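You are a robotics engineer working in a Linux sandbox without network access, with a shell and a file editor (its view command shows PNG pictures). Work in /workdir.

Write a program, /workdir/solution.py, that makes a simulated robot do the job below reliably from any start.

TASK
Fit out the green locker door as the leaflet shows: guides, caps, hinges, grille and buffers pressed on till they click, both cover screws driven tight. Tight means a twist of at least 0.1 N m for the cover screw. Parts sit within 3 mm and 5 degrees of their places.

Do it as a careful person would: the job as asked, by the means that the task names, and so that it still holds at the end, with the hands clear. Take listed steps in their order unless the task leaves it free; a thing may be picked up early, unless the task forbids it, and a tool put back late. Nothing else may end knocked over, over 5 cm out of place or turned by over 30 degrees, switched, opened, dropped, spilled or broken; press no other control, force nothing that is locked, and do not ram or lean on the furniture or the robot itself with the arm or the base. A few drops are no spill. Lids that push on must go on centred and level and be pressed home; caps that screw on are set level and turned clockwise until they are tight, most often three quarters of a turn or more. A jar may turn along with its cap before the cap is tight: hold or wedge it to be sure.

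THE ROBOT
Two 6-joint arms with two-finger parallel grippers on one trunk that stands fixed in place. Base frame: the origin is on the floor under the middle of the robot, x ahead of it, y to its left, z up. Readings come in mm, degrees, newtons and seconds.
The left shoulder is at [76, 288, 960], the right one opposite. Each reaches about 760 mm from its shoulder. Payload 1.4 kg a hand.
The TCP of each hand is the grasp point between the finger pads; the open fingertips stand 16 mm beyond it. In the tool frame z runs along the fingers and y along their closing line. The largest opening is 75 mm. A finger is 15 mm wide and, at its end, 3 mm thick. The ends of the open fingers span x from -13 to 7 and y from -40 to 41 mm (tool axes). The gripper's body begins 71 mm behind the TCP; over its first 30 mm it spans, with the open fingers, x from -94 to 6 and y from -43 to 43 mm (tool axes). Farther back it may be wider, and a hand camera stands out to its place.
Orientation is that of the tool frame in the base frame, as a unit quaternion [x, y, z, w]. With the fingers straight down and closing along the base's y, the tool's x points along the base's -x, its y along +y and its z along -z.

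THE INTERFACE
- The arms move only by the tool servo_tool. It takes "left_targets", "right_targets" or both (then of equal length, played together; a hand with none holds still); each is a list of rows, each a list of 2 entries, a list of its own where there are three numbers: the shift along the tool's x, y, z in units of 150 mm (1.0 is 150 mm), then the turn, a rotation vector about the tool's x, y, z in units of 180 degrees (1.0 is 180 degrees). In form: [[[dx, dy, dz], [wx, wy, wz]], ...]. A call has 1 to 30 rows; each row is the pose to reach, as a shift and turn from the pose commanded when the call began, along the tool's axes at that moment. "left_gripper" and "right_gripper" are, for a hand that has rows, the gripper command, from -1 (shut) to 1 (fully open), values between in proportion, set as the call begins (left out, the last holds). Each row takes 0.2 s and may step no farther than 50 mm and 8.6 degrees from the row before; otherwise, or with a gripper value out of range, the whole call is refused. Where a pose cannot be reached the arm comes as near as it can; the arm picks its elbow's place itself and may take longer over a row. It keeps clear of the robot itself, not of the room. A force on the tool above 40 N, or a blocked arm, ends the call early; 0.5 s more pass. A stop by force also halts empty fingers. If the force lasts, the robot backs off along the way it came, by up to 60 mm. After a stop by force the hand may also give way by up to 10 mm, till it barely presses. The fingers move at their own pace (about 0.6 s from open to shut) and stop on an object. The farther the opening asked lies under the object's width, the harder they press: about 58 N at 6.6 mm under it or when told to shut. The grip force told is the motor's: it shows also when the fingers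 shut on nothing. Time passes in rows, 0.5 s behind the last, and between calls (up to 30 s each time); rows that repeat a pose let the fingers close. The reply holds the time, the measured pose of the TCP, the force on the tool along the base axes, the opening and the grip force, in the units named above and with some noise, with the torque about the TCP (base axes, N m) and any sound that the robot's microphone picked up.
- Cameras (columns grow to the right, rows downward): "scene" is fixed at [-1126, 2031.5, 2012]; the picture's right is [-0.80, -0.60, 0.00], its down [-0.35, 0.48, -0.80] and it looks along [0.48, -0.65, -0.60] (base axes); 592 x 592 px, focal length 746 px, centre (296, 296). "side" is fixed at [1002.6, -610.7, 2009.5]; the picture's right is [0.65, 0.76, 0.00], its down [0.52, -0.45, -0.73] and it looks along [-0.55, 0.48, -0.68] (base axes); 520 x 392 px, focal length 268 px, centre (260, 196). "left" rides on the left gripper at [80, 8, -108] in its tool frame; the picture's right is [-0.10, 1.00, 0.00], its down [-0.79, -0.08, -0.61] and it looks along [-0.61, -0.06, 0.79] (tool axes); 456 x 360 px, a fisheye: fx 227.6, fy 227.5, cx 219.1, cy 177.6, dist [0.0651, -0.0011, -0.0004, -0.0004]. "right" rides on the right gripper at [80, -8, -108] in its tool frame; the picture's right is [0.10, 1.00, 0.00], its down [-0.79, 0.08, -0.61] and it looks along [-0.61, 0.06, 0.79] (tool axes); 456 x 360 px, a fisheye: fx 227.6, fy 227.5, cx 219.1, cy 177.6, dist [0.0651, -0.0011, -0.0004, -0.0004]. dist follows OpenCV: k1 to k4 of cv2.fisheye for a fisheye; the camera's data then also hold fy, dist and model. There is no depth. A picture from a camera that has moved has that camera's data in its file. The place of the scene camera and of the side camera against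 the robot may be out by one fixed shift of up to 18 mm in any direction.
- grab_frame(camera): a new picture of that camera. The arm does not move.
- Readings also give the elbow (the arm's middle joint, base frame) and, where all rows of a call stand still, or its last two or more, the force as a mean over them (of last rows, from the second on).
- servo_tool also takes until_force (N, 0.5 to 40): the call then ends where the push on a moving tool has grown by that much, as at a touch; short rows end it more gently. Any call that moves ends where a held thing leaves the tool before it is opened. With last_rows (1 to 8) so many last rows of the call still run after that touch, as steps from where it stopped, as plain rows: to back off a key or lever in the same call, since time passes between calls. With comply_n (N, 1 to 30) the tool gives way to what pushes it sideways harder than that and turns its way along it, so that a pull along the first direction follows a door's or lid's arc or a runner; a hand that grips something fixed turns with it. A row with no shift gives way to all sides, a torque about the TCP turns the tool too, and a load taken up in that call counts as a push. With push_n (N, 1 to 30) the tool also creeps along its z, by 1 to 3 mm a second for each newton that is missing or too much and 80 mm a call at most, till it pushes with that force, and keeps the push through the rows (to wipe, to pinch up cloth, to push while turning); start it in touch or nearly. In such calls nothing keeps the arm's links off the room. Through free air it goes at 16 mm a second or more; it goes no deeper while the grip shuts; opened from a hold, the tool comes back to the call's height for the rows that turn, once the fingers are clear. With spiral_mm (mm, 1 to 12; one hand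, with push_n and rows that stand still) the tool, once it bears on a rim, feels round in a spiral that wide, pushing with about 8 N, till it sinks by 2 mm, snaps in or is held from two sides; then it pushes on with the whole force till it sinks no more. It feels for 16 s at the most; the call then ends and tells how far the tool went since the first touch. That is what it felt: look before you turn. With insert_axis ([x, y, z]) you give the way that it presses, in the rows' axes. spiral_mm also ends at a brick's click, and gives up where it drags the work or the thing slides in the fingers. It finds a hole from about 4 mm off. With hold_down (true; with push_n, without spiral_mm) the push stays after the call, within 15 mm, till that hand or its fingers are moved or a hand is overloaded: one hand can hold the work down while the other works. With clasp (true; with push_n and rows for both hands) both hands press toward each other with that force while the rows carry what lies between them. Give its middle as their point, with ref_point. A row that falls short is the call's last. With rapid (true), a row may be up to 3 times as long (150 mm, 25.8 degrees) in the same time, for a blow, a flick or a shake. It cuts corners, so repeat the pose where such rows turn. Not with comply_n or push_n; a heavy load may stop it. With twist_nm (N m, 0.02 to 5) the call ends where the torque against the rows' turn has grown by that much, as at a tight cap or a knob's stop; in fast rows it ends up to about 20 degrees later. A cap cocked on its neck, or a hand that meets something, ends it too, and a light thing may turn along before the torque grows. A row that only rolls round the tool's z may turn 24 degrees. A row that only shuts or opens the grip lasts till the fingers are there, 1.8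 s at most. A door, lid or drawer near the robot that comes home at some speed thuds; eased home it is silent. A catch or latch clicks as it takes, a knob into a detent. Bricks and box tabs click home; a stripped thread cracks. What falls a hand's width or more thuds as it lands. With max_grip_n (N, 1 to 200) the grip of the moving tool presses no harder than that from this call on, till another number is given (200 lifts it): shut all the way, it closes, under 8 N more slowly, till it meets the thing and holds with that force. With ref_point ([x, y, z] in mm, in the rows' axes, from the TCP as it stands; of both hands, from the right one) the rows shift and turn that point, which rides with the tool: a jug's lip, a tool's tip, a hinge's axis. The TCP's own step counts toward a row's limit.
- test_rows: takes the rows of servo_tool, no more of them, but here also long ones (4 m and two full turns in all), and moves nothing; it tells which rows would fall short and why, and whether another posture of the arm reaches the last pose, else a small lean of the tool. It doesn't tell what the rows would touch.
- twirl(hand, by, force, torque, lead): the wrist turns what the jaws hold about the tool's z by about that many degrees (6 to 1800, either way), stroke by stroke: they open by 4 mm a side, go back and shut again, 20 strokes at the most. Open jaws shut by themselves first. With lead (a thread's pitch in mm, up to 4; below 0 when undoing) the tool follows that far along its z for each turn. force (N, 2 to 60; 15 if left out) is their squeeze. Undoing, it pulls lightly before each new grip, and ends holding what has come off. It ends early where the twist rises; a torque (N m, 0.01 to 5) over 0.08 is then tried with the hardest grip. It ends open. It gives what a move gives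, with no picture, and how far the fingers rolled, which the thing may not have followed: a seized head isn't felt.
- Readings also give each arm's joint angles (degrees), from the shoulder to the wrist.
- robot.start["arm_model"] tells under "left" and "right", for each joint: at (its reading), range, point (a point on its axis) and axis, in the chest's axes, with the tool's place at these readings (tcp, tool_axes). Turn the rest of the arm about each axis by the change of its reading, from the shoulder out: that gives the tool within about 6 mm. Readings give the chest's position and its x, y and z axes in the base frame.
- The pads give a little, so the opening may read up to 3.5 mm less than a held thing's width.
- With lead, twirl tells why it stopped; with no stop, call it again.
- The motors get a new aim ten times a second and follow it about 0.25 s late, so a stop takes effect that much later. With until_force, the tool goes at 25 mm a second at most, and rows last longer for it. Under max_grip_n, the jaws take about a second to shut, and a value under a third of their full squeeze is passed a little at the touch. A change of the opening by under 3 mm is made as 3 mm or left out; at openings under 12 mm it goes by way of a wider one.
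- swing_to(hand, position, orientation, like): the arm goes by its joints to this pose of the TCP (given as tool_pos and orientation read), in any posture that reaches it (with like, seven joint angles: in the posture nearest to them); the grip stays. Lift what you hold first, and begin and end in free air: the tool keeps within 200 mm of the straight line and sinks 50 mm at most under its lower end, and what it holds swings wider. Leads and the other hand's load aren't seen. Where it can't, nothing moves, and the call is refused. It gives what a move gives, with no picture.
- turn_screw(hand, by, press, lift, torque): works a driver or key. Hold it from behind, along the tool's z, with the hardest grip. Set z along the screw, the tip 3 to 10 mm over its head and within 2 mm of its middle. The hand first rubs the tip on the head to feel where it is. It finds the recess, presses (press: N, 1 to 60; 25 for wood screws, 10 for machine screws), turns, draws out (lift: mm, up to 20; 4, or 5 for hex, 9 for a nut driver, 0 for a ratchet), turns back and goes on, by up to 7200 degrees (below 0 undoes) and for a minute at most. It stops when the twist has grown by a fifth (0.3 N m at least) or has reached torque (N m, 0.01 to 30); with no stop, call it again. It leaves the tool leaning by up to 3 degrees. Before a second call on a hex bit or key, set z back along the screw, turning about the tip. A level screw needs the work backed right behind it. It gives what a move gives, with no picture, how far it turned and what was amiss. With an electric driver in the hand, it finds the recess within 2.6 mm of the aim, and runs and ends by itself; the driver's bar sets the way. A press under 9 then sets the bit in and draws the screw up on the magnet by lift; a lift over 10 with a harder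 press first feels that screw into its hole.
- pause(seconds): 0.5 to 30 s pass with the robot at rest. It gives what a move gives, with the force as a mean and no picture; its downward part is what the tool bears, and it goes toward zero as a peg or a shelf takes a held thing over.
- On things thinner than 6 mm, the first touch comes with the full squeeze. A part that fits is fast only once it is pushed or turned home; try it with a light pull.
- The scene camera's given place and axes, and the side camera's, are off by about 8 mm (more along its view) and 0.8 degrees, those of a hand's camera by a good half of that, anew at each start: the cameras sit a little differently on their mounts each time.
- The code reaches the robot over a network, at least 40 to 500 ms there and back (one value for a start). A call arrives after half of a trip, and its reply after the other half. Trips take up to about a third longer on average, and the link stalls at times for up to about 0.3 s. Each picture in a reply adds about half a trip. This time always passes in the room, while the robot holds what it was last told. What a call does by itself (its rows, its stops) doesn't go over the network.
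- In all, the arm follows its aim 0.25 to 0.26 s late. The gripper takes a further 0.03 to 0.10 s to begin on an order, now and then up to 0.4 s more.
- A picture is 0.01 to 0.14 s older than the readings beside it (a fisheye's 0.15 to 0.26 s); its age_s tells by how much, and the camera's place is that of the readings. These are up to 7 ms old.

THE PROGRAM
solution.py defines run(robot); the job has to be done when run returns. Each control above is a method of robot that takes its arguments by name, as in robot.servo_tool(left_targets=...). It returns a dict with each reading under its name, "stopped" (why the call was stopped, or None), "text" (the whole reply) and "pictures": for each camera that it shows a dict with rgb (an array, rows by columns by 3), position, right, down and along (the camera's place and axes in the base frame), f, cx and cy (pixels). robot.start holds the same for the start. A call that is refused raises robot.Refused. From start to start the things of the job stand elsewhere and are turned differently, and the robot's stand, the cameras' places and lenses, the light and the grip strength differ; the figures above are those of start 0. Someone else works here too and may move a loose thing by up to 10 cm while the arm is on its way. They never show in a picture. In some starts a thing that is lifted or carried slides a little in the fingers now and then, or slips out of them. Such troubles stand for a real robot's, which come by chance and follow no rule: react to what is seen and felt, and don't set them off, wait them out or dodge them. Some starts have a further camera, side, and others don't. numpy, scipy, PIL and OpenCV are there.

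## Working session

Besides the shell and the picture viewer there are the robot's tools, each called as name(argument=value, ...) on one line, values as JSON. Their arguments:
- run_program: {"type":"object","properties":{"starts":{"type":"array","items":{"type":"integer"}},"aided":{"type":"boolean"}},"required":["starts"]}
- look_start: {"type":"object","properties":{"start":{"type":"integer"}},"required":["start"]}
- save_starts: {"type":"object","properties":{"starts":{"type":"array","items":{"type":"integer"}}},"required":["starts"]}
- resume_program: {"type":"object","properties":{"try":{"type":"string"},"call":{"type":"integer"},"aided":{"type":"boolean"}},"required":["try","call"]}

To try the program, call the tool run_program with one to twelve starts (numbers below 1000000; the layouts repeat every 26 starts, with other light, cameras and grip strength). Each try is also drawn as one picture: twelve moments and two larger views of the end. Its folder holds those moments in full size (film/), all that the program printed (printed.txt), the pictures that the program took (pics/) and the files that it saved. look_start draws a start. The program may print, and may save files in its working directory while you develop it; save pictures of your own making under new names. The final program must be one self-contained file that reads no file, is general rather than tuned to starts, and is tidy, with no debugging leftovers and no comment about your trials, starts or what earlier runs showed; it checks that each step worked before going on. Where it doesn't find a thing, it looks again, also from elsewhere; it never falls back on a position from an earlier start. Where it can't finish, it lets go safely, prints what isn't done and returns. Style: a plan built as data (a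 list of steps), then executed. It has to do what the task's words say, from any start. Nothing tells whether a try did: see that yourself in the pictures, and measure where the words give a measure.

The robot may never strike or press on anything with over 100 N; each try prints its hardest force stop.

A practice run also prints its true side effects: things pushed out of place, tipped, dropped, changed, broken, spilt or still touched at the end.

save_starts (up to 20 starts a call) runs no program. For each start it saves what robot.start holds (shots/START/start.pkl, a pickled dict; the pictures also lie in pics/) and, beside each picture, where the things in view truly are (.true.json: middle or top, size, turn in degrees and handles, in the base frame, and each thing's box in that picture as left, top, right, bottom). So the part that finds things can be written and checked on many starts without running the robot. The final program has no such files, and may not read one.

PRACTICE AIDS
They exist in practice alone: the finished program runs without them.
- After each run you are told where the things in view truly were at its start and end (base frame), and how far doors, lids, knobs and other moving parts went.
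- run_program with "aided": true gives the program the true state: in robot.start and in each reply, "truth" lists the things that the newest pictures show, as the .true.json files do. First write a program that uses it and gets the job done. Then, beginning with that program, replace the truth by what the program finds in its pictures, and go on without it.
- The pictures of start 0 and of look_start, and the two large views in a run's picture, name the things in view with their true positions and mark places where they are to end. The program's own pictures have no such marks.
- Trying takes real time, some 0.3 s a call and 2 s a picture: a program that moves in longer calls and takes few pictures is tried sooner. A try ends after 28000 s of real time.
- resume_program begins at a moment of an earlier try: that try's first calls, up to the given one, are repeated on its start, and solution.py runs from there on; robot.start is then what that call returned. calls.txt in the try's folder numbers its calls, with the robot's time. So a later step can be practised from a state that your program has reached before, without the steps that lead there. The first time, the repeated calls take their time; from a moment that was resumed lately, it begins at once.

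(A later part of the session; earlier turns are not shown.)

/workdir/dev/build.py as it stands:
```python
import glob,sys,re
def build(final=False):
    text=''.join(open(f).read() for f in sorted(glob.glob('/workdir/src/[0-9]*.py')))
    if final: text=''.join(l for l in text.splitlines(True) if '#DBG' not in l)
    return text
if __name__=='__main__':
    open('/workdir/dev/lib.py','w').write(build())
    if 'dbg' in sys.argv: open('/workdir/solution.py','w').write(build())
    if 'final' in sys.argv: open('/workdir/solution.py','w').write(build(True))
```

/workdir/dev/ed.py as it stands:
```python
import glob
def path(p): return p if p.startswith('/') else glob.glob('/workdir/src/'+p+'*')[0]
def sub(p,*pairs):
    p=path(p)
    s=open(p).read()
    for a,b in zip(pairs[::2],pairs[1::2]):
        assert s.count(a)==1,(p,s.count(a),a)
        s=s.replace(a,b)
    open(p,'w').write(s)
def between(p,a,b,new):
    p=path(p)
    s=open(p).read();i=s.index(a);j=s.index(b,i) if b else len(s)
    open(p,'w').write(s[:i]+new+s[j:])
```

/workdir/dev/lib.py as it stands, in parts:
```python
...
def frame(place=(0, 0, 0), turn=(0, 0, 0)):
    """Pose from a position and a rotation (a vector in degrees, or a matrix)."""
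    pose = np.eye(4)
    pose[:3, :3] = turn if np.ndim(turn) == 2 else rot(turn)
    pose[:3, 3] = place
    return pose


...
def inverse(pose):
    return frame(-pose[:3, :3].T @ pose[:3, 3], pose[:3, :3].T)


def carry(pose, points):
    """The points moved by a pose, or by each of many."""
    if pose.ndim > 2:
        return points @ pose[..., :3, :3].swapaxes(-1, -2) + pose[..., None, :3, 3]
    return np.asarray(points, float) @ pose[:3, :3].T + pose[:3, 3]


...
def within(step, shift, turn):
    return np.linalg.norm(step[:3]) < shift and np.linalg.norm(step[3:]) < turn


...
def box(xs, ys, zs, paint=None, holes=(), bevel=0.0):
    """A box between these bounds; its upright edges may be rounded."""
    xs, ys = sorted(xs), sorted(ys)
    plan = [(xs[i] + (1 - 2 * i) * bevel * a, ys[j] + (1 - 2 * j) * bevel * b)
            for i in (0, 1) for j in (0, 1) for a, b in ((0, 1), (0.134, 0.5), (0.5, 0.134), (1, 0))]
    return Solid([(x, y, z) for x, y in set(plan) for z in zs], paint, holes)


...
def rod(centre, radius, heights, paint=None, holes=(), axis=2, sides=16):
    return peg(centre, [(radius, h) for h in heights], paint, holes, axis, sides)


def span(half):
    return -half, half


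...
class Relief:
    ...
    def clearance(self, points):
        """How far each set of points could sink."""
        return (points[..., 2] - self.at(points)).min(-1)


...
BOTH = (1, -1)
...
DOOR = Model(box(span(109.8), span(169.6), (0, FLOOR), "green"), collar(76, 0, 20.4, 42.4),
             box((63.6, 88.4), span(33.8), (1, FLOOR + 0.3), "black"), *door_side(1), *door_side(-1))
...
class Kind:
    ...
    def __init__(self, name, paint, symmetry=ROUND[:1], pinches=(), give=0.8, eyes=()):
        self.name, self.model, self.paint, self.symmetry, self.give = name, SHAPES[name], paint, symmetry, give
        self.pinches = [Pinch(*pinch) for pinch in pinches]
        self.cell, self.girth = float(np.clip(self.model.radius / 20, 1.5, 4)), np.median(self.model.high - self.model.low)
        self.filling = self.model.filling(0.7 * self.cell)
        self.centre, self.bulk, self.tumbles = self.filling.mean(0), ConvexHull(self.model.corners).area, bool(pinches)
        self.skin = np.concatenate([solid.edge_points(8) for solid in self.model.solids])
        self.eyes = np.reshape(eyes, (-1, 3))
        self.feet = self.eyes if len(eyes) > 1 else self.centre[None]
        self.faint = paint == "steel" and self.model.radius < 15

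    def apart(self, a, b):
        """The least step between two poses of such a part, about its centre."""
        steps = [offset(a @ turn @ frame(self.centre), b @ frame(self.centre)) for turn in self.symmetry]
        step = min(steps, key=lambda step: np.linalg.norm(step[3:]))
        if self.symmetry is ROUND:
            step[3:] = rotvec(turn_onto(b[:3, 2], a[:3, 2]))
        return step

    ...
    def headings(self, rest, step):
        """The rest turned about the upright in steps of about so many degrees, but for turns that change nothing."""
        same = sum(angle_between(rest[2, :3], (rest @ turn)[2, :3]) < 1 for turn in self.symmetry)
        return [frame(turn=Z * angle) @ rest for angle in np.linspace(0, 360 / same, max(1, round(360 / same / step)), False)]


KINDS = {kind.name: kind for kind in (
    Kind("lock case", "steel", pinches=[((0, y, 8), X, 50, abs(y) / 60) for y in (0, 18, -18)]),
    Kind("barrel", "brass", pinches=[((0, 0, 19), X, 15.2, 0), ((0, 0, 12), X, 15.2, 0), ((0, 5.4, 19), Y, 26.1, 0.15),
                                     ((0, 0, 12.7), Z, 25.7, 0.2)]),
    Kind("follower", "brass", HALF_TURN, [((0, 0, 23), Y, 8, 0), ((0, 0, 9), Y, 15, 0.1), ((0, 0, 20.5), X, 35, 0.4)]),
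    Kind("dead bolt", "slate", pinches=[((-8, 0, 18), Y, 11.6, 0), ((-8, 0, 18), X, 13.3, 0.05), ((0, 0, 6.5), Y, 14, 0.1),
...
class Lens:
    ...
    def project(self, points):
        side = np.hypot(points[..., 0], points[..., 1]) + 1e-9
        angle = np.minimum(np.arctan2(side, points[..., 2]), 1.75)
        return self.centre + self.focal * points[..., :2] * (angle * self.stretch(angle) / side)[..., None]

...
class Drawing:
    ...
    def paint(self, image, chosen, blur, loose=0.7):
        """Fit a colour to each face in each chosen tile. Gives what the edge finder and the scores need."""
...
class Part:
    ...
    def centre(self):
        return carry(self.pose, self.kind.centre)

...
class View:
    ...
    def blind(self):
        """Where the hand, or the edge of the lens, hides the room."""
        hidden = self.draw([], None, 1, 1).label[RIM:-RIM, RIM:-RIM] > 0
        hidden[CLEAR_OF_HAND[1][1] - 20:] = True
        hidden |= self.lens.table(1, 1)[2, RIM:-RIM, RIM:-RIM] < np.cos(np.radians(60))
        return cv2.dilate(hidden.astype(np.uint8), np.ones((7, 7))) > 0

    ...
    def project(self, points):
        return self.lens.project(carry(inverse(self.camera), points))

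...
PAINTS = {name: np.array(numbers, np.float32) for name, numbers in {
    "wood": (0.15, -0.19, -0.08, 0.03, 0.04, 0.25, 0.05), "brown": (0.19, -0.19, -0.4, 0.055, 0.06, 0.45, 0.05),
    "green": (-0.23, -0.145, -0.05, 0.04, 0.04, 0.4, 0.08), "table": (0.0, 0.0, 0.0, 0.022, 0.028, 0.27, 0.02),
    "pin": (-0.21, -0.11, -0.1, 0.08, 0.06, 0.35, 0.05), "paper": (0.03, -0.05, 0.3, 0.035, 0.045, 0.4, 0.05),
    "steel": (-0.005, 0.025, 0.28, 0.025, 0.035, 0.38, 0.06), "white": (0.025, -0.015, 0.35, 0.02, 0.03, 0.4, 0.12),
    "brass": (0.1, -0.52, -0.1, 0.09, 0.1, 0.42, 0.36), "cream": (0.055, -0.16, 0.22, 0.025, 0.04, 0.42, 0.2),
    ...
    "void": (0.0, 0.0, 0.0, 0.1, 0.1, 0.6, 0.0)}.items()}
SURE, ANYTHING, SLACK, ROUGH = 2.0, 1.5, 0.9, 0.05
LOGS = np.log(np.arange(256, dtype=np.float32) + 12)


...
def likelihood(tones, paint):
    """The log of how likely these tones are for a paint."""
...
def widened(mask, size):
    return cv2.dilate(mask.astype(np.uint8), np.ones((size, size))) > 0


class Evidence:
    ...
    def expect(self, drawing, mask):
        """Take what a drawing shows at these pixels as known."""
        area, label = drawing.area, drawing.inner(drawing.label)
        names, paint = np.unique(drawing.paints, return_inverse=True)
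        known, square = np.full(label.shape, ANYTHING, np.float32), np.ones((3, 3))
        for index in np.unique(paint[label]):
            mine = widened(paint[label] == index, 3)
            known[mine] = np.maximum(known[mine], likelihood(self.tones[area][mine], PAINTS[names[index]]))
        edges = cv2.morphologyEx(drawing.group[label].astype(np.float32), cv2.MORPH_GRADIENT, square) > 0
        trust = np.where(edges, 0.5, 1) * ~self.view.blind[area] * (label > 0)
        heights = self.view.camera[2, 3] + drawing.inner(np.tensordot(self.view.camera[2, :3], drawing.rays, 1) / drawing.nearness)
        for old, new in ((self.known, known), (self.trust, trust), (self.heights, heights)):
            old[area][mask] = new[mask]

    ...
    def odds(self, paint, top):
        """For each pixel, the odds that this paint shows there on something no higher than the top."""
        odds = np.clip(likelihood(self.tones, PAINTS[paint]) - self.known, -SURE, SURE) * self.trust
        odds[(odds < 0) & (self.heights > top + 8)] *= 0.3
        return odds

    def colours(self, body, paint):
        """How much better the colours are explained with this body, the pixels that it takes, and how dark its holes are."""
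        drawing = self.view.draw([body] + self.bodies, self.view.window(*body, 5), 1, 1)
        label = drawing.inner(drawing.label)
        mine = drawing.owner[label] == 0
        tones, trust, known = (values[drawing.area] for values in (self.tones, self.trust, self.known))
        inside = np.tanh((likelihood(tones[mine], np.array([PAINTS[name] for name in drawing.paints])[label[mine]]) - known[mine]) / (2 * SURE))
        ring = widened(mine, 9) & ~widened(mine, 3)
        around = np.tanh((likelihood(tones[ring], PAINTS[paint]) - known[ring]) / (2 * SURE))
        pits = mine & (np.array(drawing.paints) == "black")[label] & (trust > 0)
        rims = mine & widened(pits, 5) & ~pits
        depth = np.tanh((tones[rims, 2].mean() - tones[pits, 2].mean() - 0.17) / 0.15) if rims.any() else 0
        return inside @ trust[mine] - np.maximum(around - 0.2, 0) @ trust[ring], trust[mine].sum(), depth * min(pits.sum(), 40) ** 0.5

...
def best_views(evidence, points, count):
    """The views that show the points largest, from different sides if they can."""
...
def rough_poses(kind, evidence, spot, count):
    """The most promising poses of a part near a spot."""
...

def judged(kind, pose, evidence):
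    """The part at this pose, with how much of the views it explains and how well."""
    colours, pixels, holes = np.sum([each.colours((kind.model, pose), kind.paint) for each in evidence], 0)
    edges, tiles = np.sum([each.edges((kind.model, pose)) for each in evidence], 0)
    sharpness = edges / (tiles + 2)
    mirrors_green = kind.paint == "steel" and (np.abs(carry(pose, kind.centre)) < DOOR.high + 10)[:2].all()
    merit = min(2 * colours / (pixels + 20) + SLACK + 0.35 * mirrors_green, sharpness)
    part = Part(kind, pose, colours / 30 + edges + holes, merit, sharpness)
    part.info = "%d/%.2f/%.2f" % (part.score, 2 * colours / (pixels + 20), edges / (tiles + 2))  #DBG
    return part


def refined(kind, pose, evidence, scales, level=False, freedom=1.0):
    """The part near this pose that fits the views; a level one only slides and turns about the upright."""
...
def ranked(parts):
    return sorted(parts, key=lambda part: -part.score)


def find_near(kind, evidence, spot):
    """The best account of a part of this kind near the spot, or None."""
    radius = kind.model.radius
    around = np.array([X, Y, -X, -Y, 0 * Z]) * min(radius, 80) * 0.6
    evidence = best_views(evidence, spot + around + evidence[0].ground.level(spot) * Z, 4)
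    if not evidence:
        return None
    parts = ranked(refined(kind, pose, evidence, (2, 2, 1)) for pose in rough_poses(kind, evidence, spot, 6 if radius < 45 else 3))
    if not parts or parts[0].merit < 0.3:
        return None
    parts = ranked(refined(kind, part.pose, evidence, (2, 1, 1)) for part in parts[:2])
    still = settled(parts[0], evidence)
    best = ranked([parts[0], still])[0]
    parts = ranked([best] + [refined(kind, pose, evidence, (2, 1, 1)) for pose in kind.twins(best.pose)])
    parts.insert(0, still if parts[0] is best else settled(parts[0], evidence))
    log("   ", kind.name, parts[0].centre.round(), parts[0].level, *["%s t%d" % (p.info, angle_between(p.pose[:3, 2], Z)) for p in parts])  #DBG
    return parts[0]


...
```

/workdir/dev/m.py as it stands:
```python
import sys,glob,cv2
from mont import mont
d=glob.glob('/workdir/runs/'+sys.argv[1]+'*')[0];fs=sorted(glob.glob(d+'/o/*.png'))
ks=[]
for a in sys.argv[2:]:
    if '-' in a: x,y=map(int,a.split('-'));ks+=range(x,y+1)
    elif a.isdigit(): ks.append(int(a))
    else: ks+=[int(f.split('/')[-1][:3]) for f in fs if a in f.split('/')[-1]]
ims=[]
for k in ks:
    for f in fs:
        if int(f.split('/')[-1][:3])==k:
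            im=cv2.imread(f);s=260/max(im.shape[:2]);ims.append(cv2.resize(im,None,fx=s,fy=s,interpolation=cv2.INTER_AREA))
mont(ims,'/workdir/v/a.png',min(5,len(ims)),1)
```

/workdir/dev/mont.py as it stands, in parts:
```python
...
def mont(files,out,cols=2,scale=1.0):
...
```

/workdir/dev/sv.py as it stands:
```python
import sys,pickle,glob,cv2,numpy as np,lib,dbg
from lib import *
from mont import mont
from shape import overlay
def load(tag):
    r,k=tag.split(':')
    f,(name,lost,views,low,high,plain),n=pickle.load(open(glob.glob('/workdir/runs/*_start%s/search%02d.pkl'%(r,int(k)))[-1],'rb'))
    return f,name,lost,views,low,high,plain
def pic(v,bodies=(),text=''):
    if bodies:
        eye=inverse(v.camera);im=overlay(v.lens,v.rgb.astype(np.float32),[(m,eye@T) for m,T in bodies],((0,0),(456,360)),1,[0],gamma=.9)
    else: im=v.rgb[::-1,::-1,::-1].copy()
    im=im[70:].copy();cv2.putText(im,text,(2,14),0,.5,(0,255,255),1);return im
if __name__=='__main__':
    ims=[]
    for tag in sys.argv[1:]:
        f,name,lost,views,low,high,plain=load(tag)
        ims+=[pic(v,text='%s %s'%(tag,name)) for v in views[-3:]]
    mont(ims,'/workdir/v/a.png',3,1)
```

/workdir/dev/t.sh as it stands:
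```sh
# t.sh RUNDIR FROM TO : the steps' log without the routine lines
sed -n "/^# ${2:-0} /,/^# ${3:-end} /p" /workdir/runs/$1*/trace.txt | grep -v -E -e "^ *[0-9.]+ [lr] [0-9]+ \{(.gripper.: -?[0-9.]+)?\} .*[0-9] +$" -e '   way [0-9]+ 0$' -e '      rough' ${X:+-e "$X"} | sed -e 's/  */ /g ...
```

View /workdir/v/a.png

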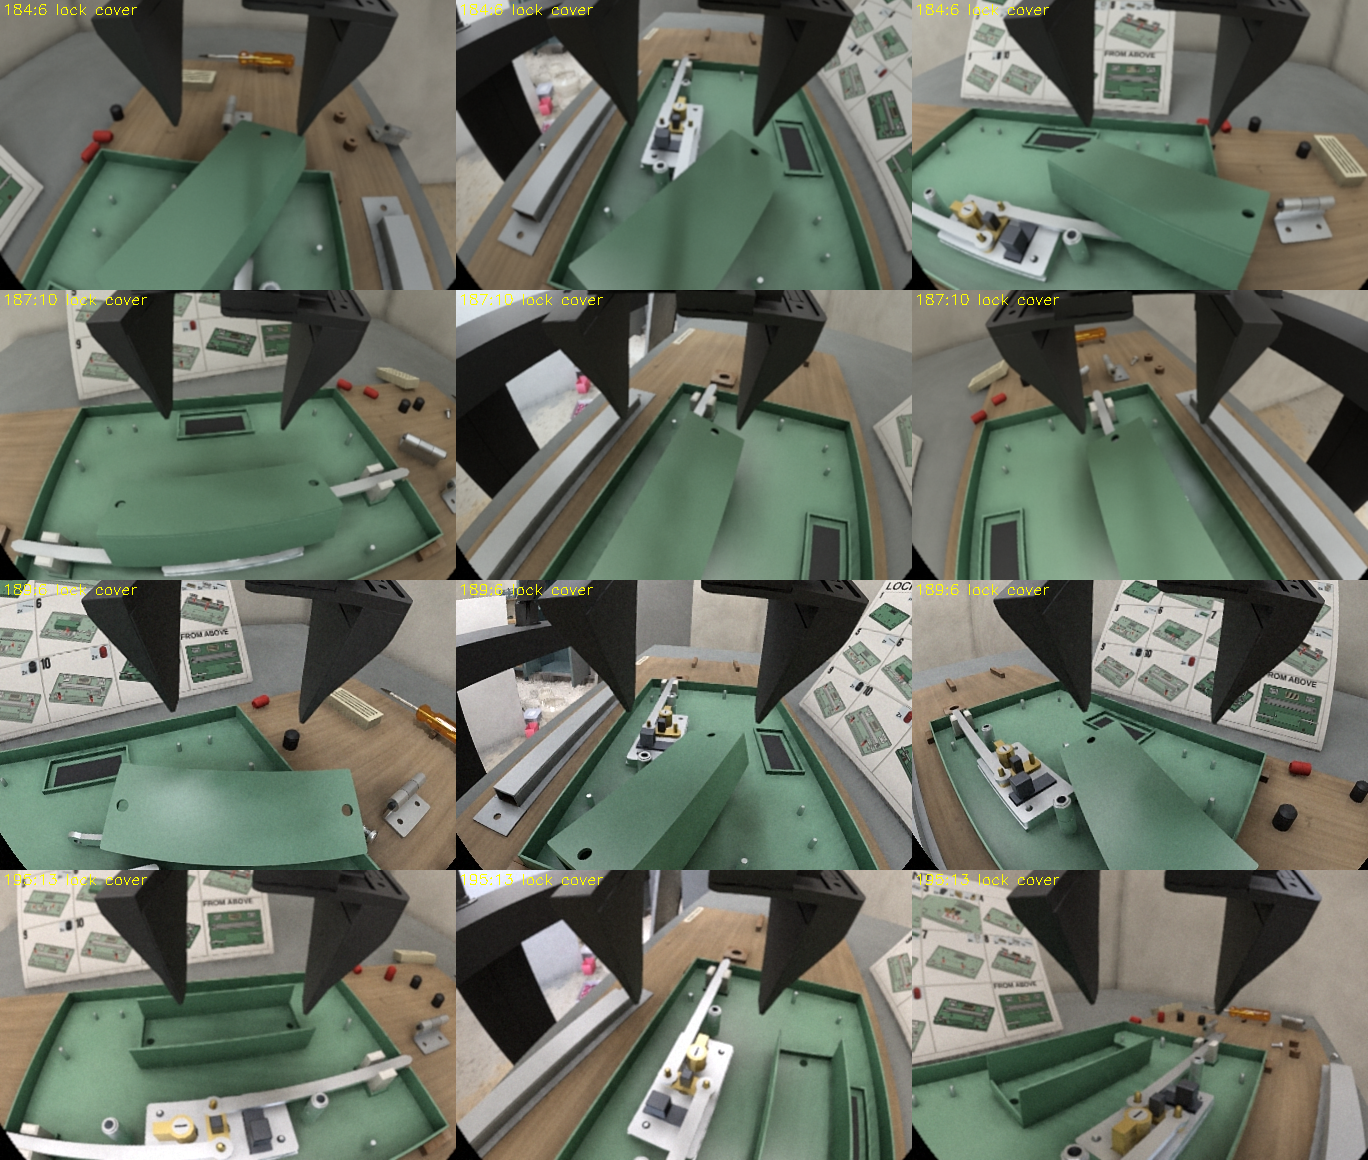

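```bash
cd /workdir; export X='look|^    [a-z ]* \[|way|rough |size|reachable|push_n|\{[0-9.]*\}'; W=150 sh dev/t.sh 048_start199 18 19 | head -30; W=150 sh dev/t.sh 048_start191 18 19 | head -40; cd dev; python sv.py 189:2 199:7 191:12 195:4
```

```text
# 18 fit stiffener call 879 real 1161 cpu 247 [351784, 284640]
 fetch 0.4 [-162.1 0.3 4.7] r p0 pad2 pitch19 sl0
 recheck True 596/1.77/1.83 [-0.3 1.7 -0. 0. 0. 0. ] 384/1.23/1.05 p100
 eased [0. 0. -0.6 -0. 0. 0.2] 
 deliver 0 [22. 0. 2.8]
 DROP stiffener [26. 9.9 120.4]
 MISHAP forced drop
 keep 6 stiffener
 keep 7 stiffener
found stiffener [42. 11. 20.] 1419/1.32/0.86 True
 fetch inf [42.3 10.6 20. ] 
 recheck True 286/1.28/0.61 [-0.3 0.4 -0.1 -0. -0. -0.3] p101
 eased [-0.5 0.4 0.7 0.3 0.2 0.2] 
 deliver None None
 any place 6.0
 inhand True -9/-0.20/0.21 [0.9 -1.7 -0.6 -1.8 2.8 0.2] 22/0.01/0.22 [1.4 -0.1 -1. -2.8 1.6 1.3] p102
 eased [-0.7 1. -1. 0.4 0.6 -1.7] 
 fetch inf [-160.6 20.6 16.5] 
 recheck True 265/1.31/0.54 [1.5 -1.8 0. -0. 0. -0.1] p103
 eased [0.9 0.9 1.7 1.9 -0.2 0. ] 
 MISHAP the fingers missed the stiffener
2164.0 r 16 {gripper: 1.0} [-119.1 73.2 134.6] F [4.9 3.9 -1.3] g74.8 right hand out of reach, approached as far as the arm can: row 12 (row 12: joint
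 keep 8 stiffener
 keep 9 stiffener
 keep 10 stiffener
found stiffener [206. -59. -5.] 147/0.39/0.81 False
 fetch inf [206. -59.1 -5.2] 
# FAILED no hand can take the stiffener
# 19 fit push cap call 1039 real 1627 cpu 404 [372644, 238884]
# 18 fit stiffener call 1366 real 1828 cpu 397 [382480, 317516]
 fetch 0.3 [-161.9 -1.1 4.1] r p0 pad2 pitch20 sl0
 recheck True 561/1.78/1.64 [-0.4 2.6 0. 0. 0. -0.1] 370/1.27/0.85 p123
 eased [-0.6 0.6 0.6 0.1 0.4 -0.2] 
 deliver 0 [22. 0. 2.8]
 DROP stiffener [34.5 5.6 122. ]
 MISHAP forced drop
 keep 12 stiffener
found stiffener [38. 9. 17.] 771/1.22/0.99 False
 fetch inf [37.9 9.5 16.6] 
 recheck True 394/0.85/1.14 [-0.3 -0.7 0.1 -0.2 0.3 -0.2] p124
 eased [-0.3 -0.1 -1.4 -0.1 0.3 -0.3] 
 MISHAP the held thing left the tool; the commanded pose is now the measured one
 deliver None None
 any place 7.5
 inhand True -453/-1.75/0.04 [0.3 0.4 -0.7 -0.2 -0.2 -0.5] -443/-1.77/0.03 [1. 0.1 2.2 0.7 5.2 2.6] p125
 eased [-6.1 -4. 8.5 -1.7 2. 0.4] TOUCH
 fetch inf [-149.8 235.3 11.7] 
 recheck False -288/-1.31/-0.00 [0.7 0.4 0. 0. -0. 0.1] p126
 MISHAP the stiffener does not lie as it did
 keep 13 stiffener
found stiffener [-144. 212. 25.] 1342/1.49/1.64 True
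 fetch inf [-143.8 211.6 25.4] l p0 pad1 pitch26 sl15
 recheck True 511/1.57/2.23 [-0.2 -0.1 -0. -0. -0. -0.2] p127
 eased [-0.2 0.5 -0.7 0.2 0.3 -0.3] 
 deliver None None
 any place 6.4
 inhand False 112/0.92/0.75 [-0.5 0. 1.3 5.1 -0.2 -2. ] 95/1.01/0.57 [0.2 -2.1 -2.6 -15.7 4.3 -0.8] p128
 eased [-0. -2.3 19.9 -4.9 0.8 -0.3] TOUCH
 fetch inf [-159.8 -51. 125.3] l p0 pad0 pitch55 sl0
 recheck False -347/-1.78/-0.03 [-1.1 -0.3 -0.1 -0. 0. 0.4] p129
 MISHAP the stiffener does not lie as it did
 keep 14 stiffener
 keep 15 stiffener
 keep 16 stiffener
found stiffener [238. -85. 0.] 195/0.30/0.90 True
 fetch inf [237.7 -85.2 0.4] 
# FAILED no hand can take the stiffener
# 19 fit push cap call 1525 real 2098 cpu 483 [382480, 315708]
```

View /workdir/v/a.png

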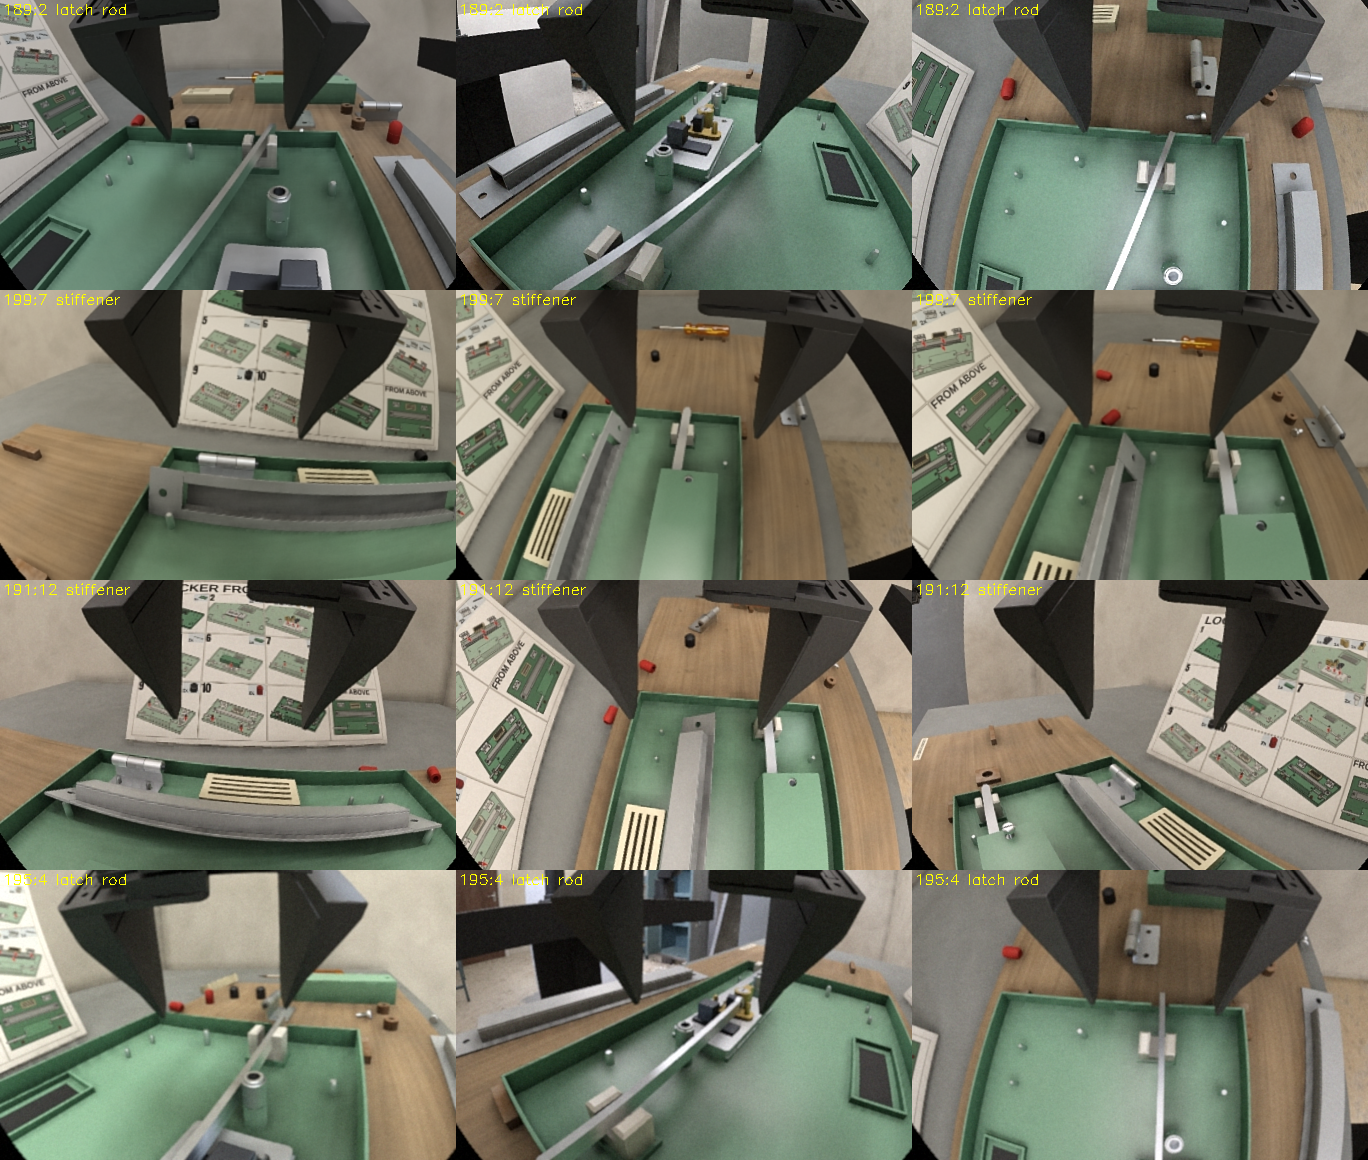

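```bash
cd /workdir; cat src/20_models.py; cd dev; python -c "
from lib import *
for n in ('stiffener','lock cover','latch rod','hinge','grille','lock case'):
    print(n,[(r[2,:3].round(2).tolist(),round(s),round(carry(r,KINDS[n].centre)[2])) for r,s in KINDS[n].rests])
"; python m.py 048_start199 101-103 x; cp ../v/a.png ../v/b.png; python m.py 048_start191 124-129 x
```

```text
# ---------------------------------------------------------------- the kit and the hand
# All measures are in mm. The kit's frame lies on the board under the middle of the door, with x toward
# the hinges and z up. A part's frame lies at its foot and is parallel to the kit's when it is fitted.

BOTH = (1, -1)
TABLE = -12.0
FLOOR = 2.8
LOCK = -55.0


def dot(centre, radius, height):
    return rod(centre, radius, (height - 0.3, height + 1), "black", sides=12)


def stud(centre, radius, height, paint="pin", foot=1.0):
    return peg(centre, [(radius, foot), (radius, height - 1.6), (radius - 1, height)], paint, sides=12)


def collar(x, y, length, width):
    inside = box((x - length + 1.9, x + length - 1.9), (y - width + 1.9, y + width - 1.9), (FLOOR, 12))
    return box((x - length, x + length), (y - width, y + width), (1, 7.6), "green", [inside])


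def door_side(s):
    notch = box((LOCK - 15 * s - 7, LOCK - 15 * s + 7), (160 * s, 180 * s), (14, 30))
    return [box((109.8 * s, 108.3 * s), span(169.6), (0, 19.5), "green"),
            box(span(109.8), (169.6 * s, 168.1 * s), (0, 19.5), "green", [notch]),
            rod((LOCK, 68 * s), 6, (1, 31.6), "pin"),
            peg((LOCK, 68 * s), [(6, 31.6), (4.8, 34)], "steel", [dot((LOCK, 68 * s), 3, 34)]),
            collar(LOCK - 15 * s, 135 * s, 15.4, 10.4),
            stud((LOCK + 15 * s, 40 * s), 2.5, 15), stud((-92, 103 * s), 3, 13), stud((22, 141.8 * s), 3.1, 17.4),
            stud((75.7, 92 * s), 2.8, 11.4), stud((75.7, 124 * s), 2.8, 11.4)]


def board_side(s):
    return [box((-120, -111), (146 * s, 171 * s), (0, 7.5), "brown"),
            box((-120, -87), (171 * s, 180 * s), (0, 7.5), "brown"),
            box((86, 114), (171 * s, 180 * s), (0, 7.5), "brown"),
            box((5 + 55 * s - 4.3, 5 + 55 * s + 4.3), (334, 406), (0, 12), "brown"),
            rod((-148.3, -246.5 + 25 * s), 7.7, (0, 11), "brown", [rod((-148.3, -246.5 + 25 * s), 3.2, (1, 30), sides=12)])]


DOOR = Model(box(span(109.8), span(169.6), (0, FLOOR), "green"), collar(76, 0, 20.4, 42.4),
             box((63.6, 88.4), span(33.8), (1, FLOOR + 0.3), "black"), *door_side(1), *door_side(-1))
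BOARD = Model(box((-199.7, 140), span(428.5), (TABLE, 0), "wood"), *board_side(1), *board_side(-1),
              box((-82, -48), (208, 242), (0, 6.5), "brown", [rod((-65, 225), 8.5, (0.2, 30))]),
              box((-196, -182), (326, 422), (0, 0.3), "paper"))
TABLE_TOP = Model(box((-235, 330), span(640), (TABLE - 30, TABLE), "table"))

SHAPES = {
    "lock case": Model(box(span(25), span(50), (0, 10), "steel", bevel=3.5, holes=[
        dot((15, 40), 3, 10), dot((-15, -40), 3, 10), rod((0, 0), 8, (-1, 11), "shade"),
        rod((0, 22), 8.2, (-1, 11), "shade"), box(span(4.6), (22, 40.8), (-1, 11), "shade"),
        box(span(20), (-34, -18), (4.2, 11))])),
    "barrel": Model(rod((0, 0), 7.6, (0, 25.4), "brass"), box(span(4), (0, 18.5), (0, 25.4), "brass"),
                    rod((0, 0), 5.5, (20, 25.7), "steel"), box(span(0.5), span(4), (20, 25.9), "black")),
    "follower": Model(rod((0, 0), 7.5, (0, 10.5), "brass"), box(span(21), span(7), (10.5, 13.5), "brass", bevel=5),
                      box(span(4), span(4), (13.5, 27.5), "slate"),
                      *[stud((15 * s, 0), 2.5, 24.5, "brass", 13.5) for s in BOTH]),
    "dead bolt": Model(box(span(19), span(7), (0, 8.8), "slate"), box((-14.7, -1.4), span(5.8), (8.8, 23.5), "slate")),
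    "rod guide": Model(Solid([(a * (13 - c), b * (7.8 - c), z) for a in BOTH for b in BOTH
                              for c, z in ((1.2, 0), (0, 1.2), (0, 25.6))],
                             "white", [box(span(5.6), span(20), (14.6, 40))])),
    "latch rod": Model(rod((0, 0), 7.2, (0, 4), "steel", [rod((0, 0), 2.9, (-1, 6), "shade", sides=12)]),
                       Solid([(s * x, y, z) for s in BOTH for x, y in ((5, 4), (5, 171), (2, 177.6)) for z in (0, 4)],
                             "steel")),
    "lock cover": Model(box(span(28), span(76.5), (0, 33), "green", [
        box(span(26), span(90), (-1, 27)), *[rod((0, 68 * s), 3.7, (20, 40), "shade", sides=12) for s in BOTH]])),
    "cover screw": Model(peg((0, 0), [(2, 0), (3, 1), (3, 14)], "steel", sides=12),
                         peg((0, 0), [(5.5, 14), (5.5, 17), (4.5, 18)], "steel")),
    "grille": Model(box(span(17.8), span(39.8), (0, 16.2), "cream", bevel=1.5, holes=[
        box((x - 1.35, x + 1.35), span(33.3), (1, 30), "black") for x in (-10.2, -3.4, 3.4, 10.2)])),
    "hinge": Model(box((-10.5, 16), span(26), (0, 2.5), "steel", [dot((0, 16 * s), 3, 2.5) for s in BOTH], bevel=2),
                   box((13.3, 16), span(26), (0, 19.5), "steel"), rod((19.5, 14.5), 6.3, span(26), "steel", axis=1),
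                   rod((19.5, 14.5), 3, span(29), "slate", axis=1, sides=12)),
    "stiffener": Model(box(span(20), span(154), (0, 1.8), "steel",
                           [rod((0, 142 * s), 3.5, (-1, 5), "shade", sides=12) for s in BOTH]),
                       box(span(12.8), span(126.5), (1.8, 15.7), "steel",
                           [box(span(11.4), span(200), (2.1, 14.3), "shade")])),
    "push cap": Model(peg((0, 0), [(7.9, 0), (7.9, 15), (5, 18), (1.5, 19.3)], "rubber", [rod((0, 0), 3.4, (-1, 12), "black", sides=12)])),
    "buffer": Model(peg((0, 0), [(6.3, 0), (7, 0.8), (7, 19.2), (4.7, 22)], "red", [rod((0, 0), 3.4, (-1, 12), "black", sides=12)])),
    "screwdriver": Model(peg((0, 0), [(10, -83), (13.5, -78), (13.5, -14), (9, -8)], "amber", axis=0),
                         peg((0, 0), [(9, -8), (12.5, 0), (12.5, 11), (8, 16)], "amber", axis=0),
                         rod((0, 0), 3, (16, 84), "steel", axis=0, sides=12)),
    "leaflet": Model(Solid([(x, 210 * s, z) for s in BOTH for x, z in ((0, 4), (145, 265), (148, 264), (3, 4))], "print"),
                     box((0, 193), span(210), (0, 4), "print")),
}

TIP = 14.7
FINGER_SECTIONS = [(TIP, -5.5, 0.0, 2.4, 2.4), (-11.2, -29.3, 0.6, 6.9, 4.0), (-29.5, -46.5, 1.8, 14.3, 6.0),
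                   (-52.5, -60.0, 3.2, 23.6, 20.0), (-61.8, -60.0, 3.2, 23.6, 23.6)]


def finger(s, rack):
    """A finger at no opening, from its sections (z, back, inside, outside at the front and at the back)."""
    cuts = [[(x, s * y, z) for x, y in ((6.3, inner), (6.3, outer), (back, inner), (back, rear))]
            for z, back, inner, outer, rear in FINGER_SECTIONS]
    solids = [Solid(a + b, "hand") for a, b in itertools.pairwise(cuts)]
    if rack:
        solids += [box((-60, 6.3), (3.2 * s, 23.5 * s), (-67.9, -61.8), "hand"),
                   box((-14, 6.3), (-34.9 * s, 5 * s), (-67.9, -63.2), "hand")]
    return Model(*solids)


def palm(s):
    return Model(box((-88, -4), (-38 * s, 45 * s), (-80, -68.5), "hand"), box((-80, 5), span(25), (-80, -77), "hand"),
                 rod((-44, 0), 27, (-150, -80), "hand"))


GRIPPERS = {hand: (palm(side), finger(1, side == 1), finger(-1, side == -1)) for hand, side in SIDE.items()}


def gripper_bodies(hand, pose, gap):
    return [(model, pose @ frame((0, s * gap / 2, 0))) for model, s in zip(GRIPPERS[hand], (0, 1, -1))]
stiffener [([0.0, 0.0, 1.0], 78, 4), ([-0.0, 0.0, -1.0], 48, 11), ([0.89, 0.0, -0.46], 14, 17), ([0.0, 1.0, 0.0], -1, 154)]
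lock cover [([-0.0, 0.0, -1.0], 76, 7), ([0.0, 0.0, 1.0], 47, 26), ([1.0, 0.0, 0.0], 14, 28), ([0.0, 1.0, 0.0], 5, 76)]
latch rod [([0.0, 0.0, 1.0], 72, 2), ([1.0, -0.01, 0.0], 18, 6), ([0.0, -1.0, 0.0], 1, 95), ([0.0, 1.0, 0.0], 1, 89)]
hinge [([-0.97, 0.0, 0.25], 48, 8), ([0.72, 0.0, -0.69], 46, 9), ([0.0, 0.0, 1.0], 23, 12), ([0.0, 0.98, 0.18], 10, 28), ([0.0, -0.98, 0.18], 10, 28), ([-0.38, 0.0, -0.92], 4, 15)]
grille [([0.0, 0.0, 1.0], 66, 8), ([-0.0, 0.0, -1.0], 65, 8), ([1.0, 0.0, 0.0], 24, 18), ([0.0, 1.0, 0.0], 11, 40)]
lock case [([0.0, 0.0, 1.0], 79, 5), ([-0.0, 0.0, -1.0], 78, 5), ([1.0, 0.0, 0.0], 11, 25), ([-1.0, 0.0, 0.0], 11, 25), ([0.0, -1.0, 0.0], 5, 50), ([0.0, 1.0, 0.0], 5, 50)]
```

View /workdir/v/b.png

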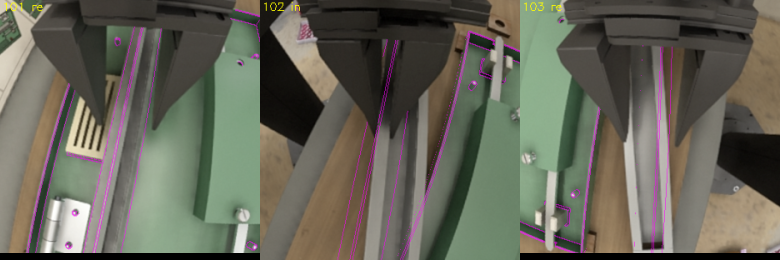

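View /workdir/v/a.png

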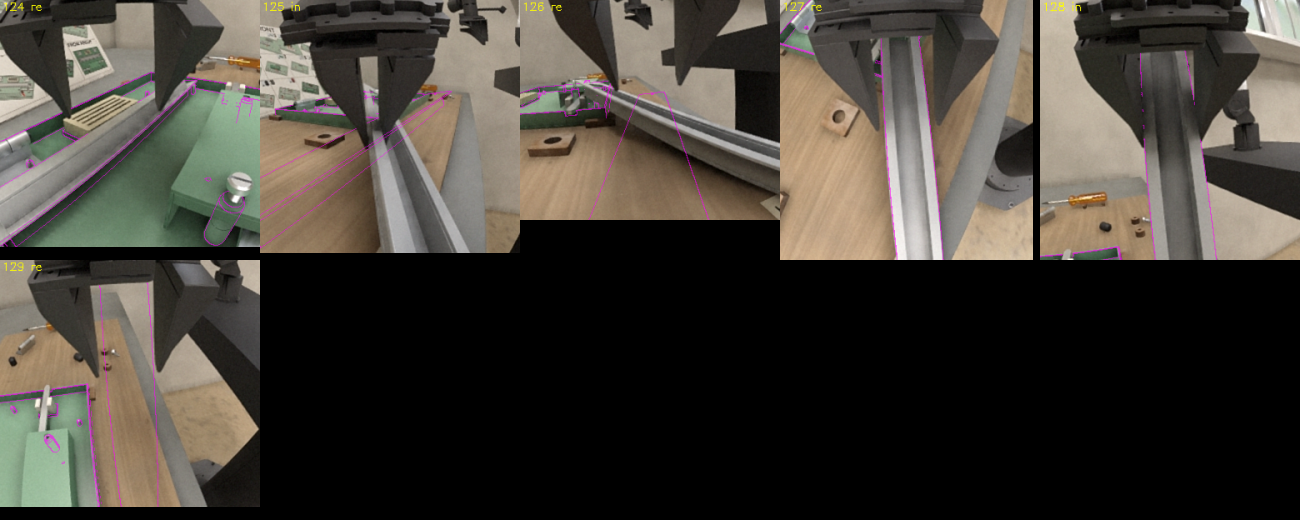

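```bash
cd /workdir/dev; cat > e2.py <<'E'
from ed import sub
sub('20','''                           [rod((0, 142 * s), 3.5, (-1, 5), "shade", sides=12) for s in BOTH]),''','''                           [box(span(11.4), span(126.5), (-1, 5)), *[rod((0, 142 * s), 3.5, (-1, 5), "shade", sides=12) for s in BOTH]]),''')
sub('20','''span(200), (2.1, 14.3), "shade")''','''span(200), (-1, 14.3), "shade")''')
sub('64','''        trust = np.where(edges, 0.5, 1) * ~self.view.blind[area] * (label > 0)
''','''        trust = np.where(edges, 0.5, 1) * ~self.view.blind[area] * (label > 0) * np.where(names == "print", 0.3, 1)[paint[label]]
''')
sub('64','''    def colours(self, body, paint):''','''    def traces(self, paint):
        """For each pixel, the sharp edge there that no known body explains, at twice its angle, and how the colour speaks for a paint."""
        down, across = np.gradient(cv2.GaussianBlur(self.tones[..., 2], (0, 0), 1.1) - cv2.GaussianBlur(self.tones[..., 2], (0, 0), 3))
        edge = (down - 1j * across) ** 2 / (down ** 2 + across ** 2 + 0.008 ** 2) * ~widened(self.trust < 1, 3)
        unlike = np.clip(likelihood(self.tones, PAINTS[paint]) - ANYTHING, -SURE, 0) * self.trust
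        return np.dstack([edge.real, edge.imag, unlike + np.maximum(self.odds(paint, np.inf), 0)]).astype(np.float32)

    def colours(self, body, paint):''')
sub('64','''def judged(kind, pose, evidence):''','''def tumbled_poses(kind, evidence, spot, count):
    """Poses around a spot, however tilted, in which the long edges of a part lie best on edges in the views."""
    random, traces = np.random.default_rng(0), [each.traces(kind.paint) for each in evidence]
    edges = np.concatenate([solid.edges for solid in kind.model.solids]) - kind.centre
    lengths = np.linalg.norm(edges[:, 1] - edges[:, 0], axis=1)
    edges, lengths = (values[lengths > kind.model.radius / 4] for values in (edges, lengths))
    inside = random.choice(kind.filling, 24) - kind.centre
    points = np.r_[inside, np.linspace(edges[:, 0], edges[:, 1], 7).reshape(-1, 3)].astype(np.float32)

    def scores(poses, fields):
        total = 0
        for each, field in zip(evidence, fields):
            pixels = each.view.lens.project(carry((inverse(each.view.camera) @ poses).astype(np.float32), points)).astype(np.float32)
            lines = pixels[:, len(inside):].reshape(len(poses), 7, -1, 2)
            ways = np.diff(lines, axis=1) @ (1, 1j)
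            middles = (lines[:, 1:] + lines[:, :-1]).reshape(len(poses), -1, 2) / 2
            seen = (cv2.remap(field, middles, None, cv2.INTER_LINEAR) @ (1, 1j, 0)).reshape(ways.shape)
            total += (seen * np.exp(-2j * np.angle(ways))).real.mean(1) @ lengths / lengths.sum()
            total += 0.1 * cv2.remap(field, pixels[:, :len(inside)], None, cv2.INTER_LINEAR)[..., 2].mean(1)
        return total

    def shaken(poses, shifts, turns):
        poses = poses.copy()
        poses[:, :3, :3] = Rotation.from_rotvec(random.normal(0, turns, (len(poses), 3)), degrees=True).as_matrix() @ poses[:, :3, :3]
        poses[:, :3, 3] += random.normal(0, shifts, (len(poses), 3))
        return poses

    rests = [pose @ frame(kind.centre) for rest, steadiness in kind.rests if steadiness > 10 for pose in kind.headings(rest, 3)]
    poses = []
    for blur in (6, 4, 2.5, 1.5):
        fields = [cv2.GaussianBlur(each, (0, 0), blur) * np.float32([blur / 2, blur / 2, 1]) for each in traces]
        for _ in range(30 * (blur == 6)):
            some = shaken(frame(spot) @ random.choice(rests, 2000), (50, 50, 0), (7, 7, 2))
            some[:, 2, 3] -= evidence[0].ground.clearance(carry(some, points)) + random.uniform(-4, 8, len(some))
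            poses += list(some[np.argsort(-scores(some, fields))[:5]])
        poses = np.array(poses)
        for size in blur * np.array([1.5, 1, 1, 0.6, 0.6, 0.4]):
            some = shaken(np.repeat(poses, 16, 0), 0.8 * size, size * 50 / kind.model.radius)
            some[:, :3, :3] = some[:, :3, :3] @ Rotation.from_rotvec(np.outer(random.normal(0, size, len(some)), Y), degrees=True).as_matrix()
            some[::16] = poses
            worth = scores(some, fields).reshape(-1, 16)
            poses = some[16 * np.arange(len(poses)) + worth.argmax(1)][np.argsort(-worth.max(1))]
        poses = poses[:len(poses) * 2 // 3]
    chosen = []
    for pose in poses @ frame(-kind.centre):
        if len(chosen) < count and not any(within(kind.apart(pose, other), 8, 10) for other in chosen):
            chosen.append(pose)
    return chosen


def judged(kind, pose, evidence):''')
sub('64','''    mirrors_green = kind.paint == "steel" and (np.abs(carry(pose, kind.centre)) < DOOR.high + 10)[:2].all()
    merit = min(2 * colours / (pixels + 20) + SLACK + 0.35 * mirrors_green, sharpness)
''','''    on_door = (np.abs(carry(pose, kind.centre)) < DOOR.high + 10)[:2].all()
    merit = min(2 * colours / (pixels + 20) + SLACK + on_door * LIKE_THE_DOOR.get(kind.paint, 0), sharpness)
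''')
sub('64','''SURE, ANYTHING, SLACK, ROUGH = 2.0, 1.5, 0.9, 0.05
''','''SURE, ANYTHING, SLACK, ROUGH = 2.0, 1.5, 0.9, 0.05
LIKE_THE_DOOR = {"green": 1.2, "steel": 0.35}
''')
sub('64','''    if not evidence:
        return None
    parts = ranked(refined(kind, pose, evidence, (2, 2, 1)) for pose in rough_poses(kind, evidence, spot, 6 if radius < 45 else 3))
''','''    return best_account(kind, evidence, rough_poses(kind, evidence, spot, 6 if radius < 45 else 3)) if evidence else None


def find_fallen(lost, evidence):
    """The best account of a part where it was lost, or, for a big one, however it lies around there. Or None."""
    kind, evidence = lost.kind, best_views(evidence, lost.centre + np.array([X, Y, -X, -Y]) * lost.kind.model.radius / 2, 5)
    if not evidence:
        return None
    stayed = refined(kind, lost.pose, evidence, (4, 2, 2, 1, 1))
    return best_account(kind, evidence, [stayed.pose] + tumbled_poses(kind, evidence, lost.centre, 6)) if kind.big else stayed


def best_account(kind, evidence, poses):
    """The part that fits the views best near one of these poses or their twins, or None."""
    parts = ranked(refined(kind, pose, evidence, (2, 2, 1)) for pose in poses)
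''')
sub('25','''        self.faint = paint == "steel" and self.model.radius < 15
''','''        self.faint, self.big = paint == "steel" and self.model.radius < 15, self.model.radius > 30
''')
E
PYTHONPATH=. python e2.py; python build.py; cat > ff.py <<'E'
from sv import *
import time
lib.log=lambda *a,**k:0
ims=[]
for tag in sys.argv[1:]:
    f,name,lost,views,low,high,plain=load(tag)
    ev=[f.evidence(v) for v in views];t=time.time()
    p=find_fallen(lost,ev)
    print(tag,name,len(views),lost.centre.round(),p and (p.centre.round(),p.info,round(p.plainness,2),p.pose[2,:3].round(2)),'%.0fs'%(time.time()-t),flush=True)
    vs=[e.view for e in best_views(ev,(p or lost).centre[None],2)]
    ims+=[pic(v,[p.body] if p else [],tag) for v in vs]
mont(ims,'/workdir/v/a.png',4,1)
E
python ff.py 184:6 187:10 189:6 195:13 191:6 189:2 195:4 199:6
```

```text
184:6 lock cover 3 [ -30. -111.   46.] (array([ -17., -110.,   44.]), '-96/-0.43/0.89', np.float64(0.0), array([-0.2, -0.1,  1. ])) 6s
187:10 lock cover 3 [-45.   6.  48.] None 5s
189:6 lock cover 3 [ -17. -106.   45.] (array([ -29., -103.,   36.]), '-264/-0.67/1.13', np.float64(0.0), array([-0.3,  0. ,  0.9])) 6s
195:13 lock cover 3 [-43. -13.  43.] (array([ 34., -14.,  12.]), '186/-0.25/1.12', np.float64(1.12), array([ 0.1, -0. , -1. ])) 5s
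191:6 lock cover 3 [-47.   2.  36.] (array([-42.,   1.,  37.]), '425/0.28/0.66', np.float64(0.66), array([0.3, 0. , 0.9])) 7s
189:2 latch rod 3 [-32. -82.  19.] (array([-26., -86.,  18.]), '393/0.00/1.70', np.float64(1.25), array([-1. ,  0.1, -0. ])) 5s
195:4 latch rod 3 [-38. -83.  21.] (array([ -45., -103.,   22.]), '338/0.24/1.49', np.float64(1.49), array([1., 0., 0.])) 5s
199:6 stiffener 3 [25. 13. 32.] (array([42., 19., 19.]), '975/0.90/0.80', np.float64(0.8), array([ 0.8,  0. , -0.6])) 7s
```

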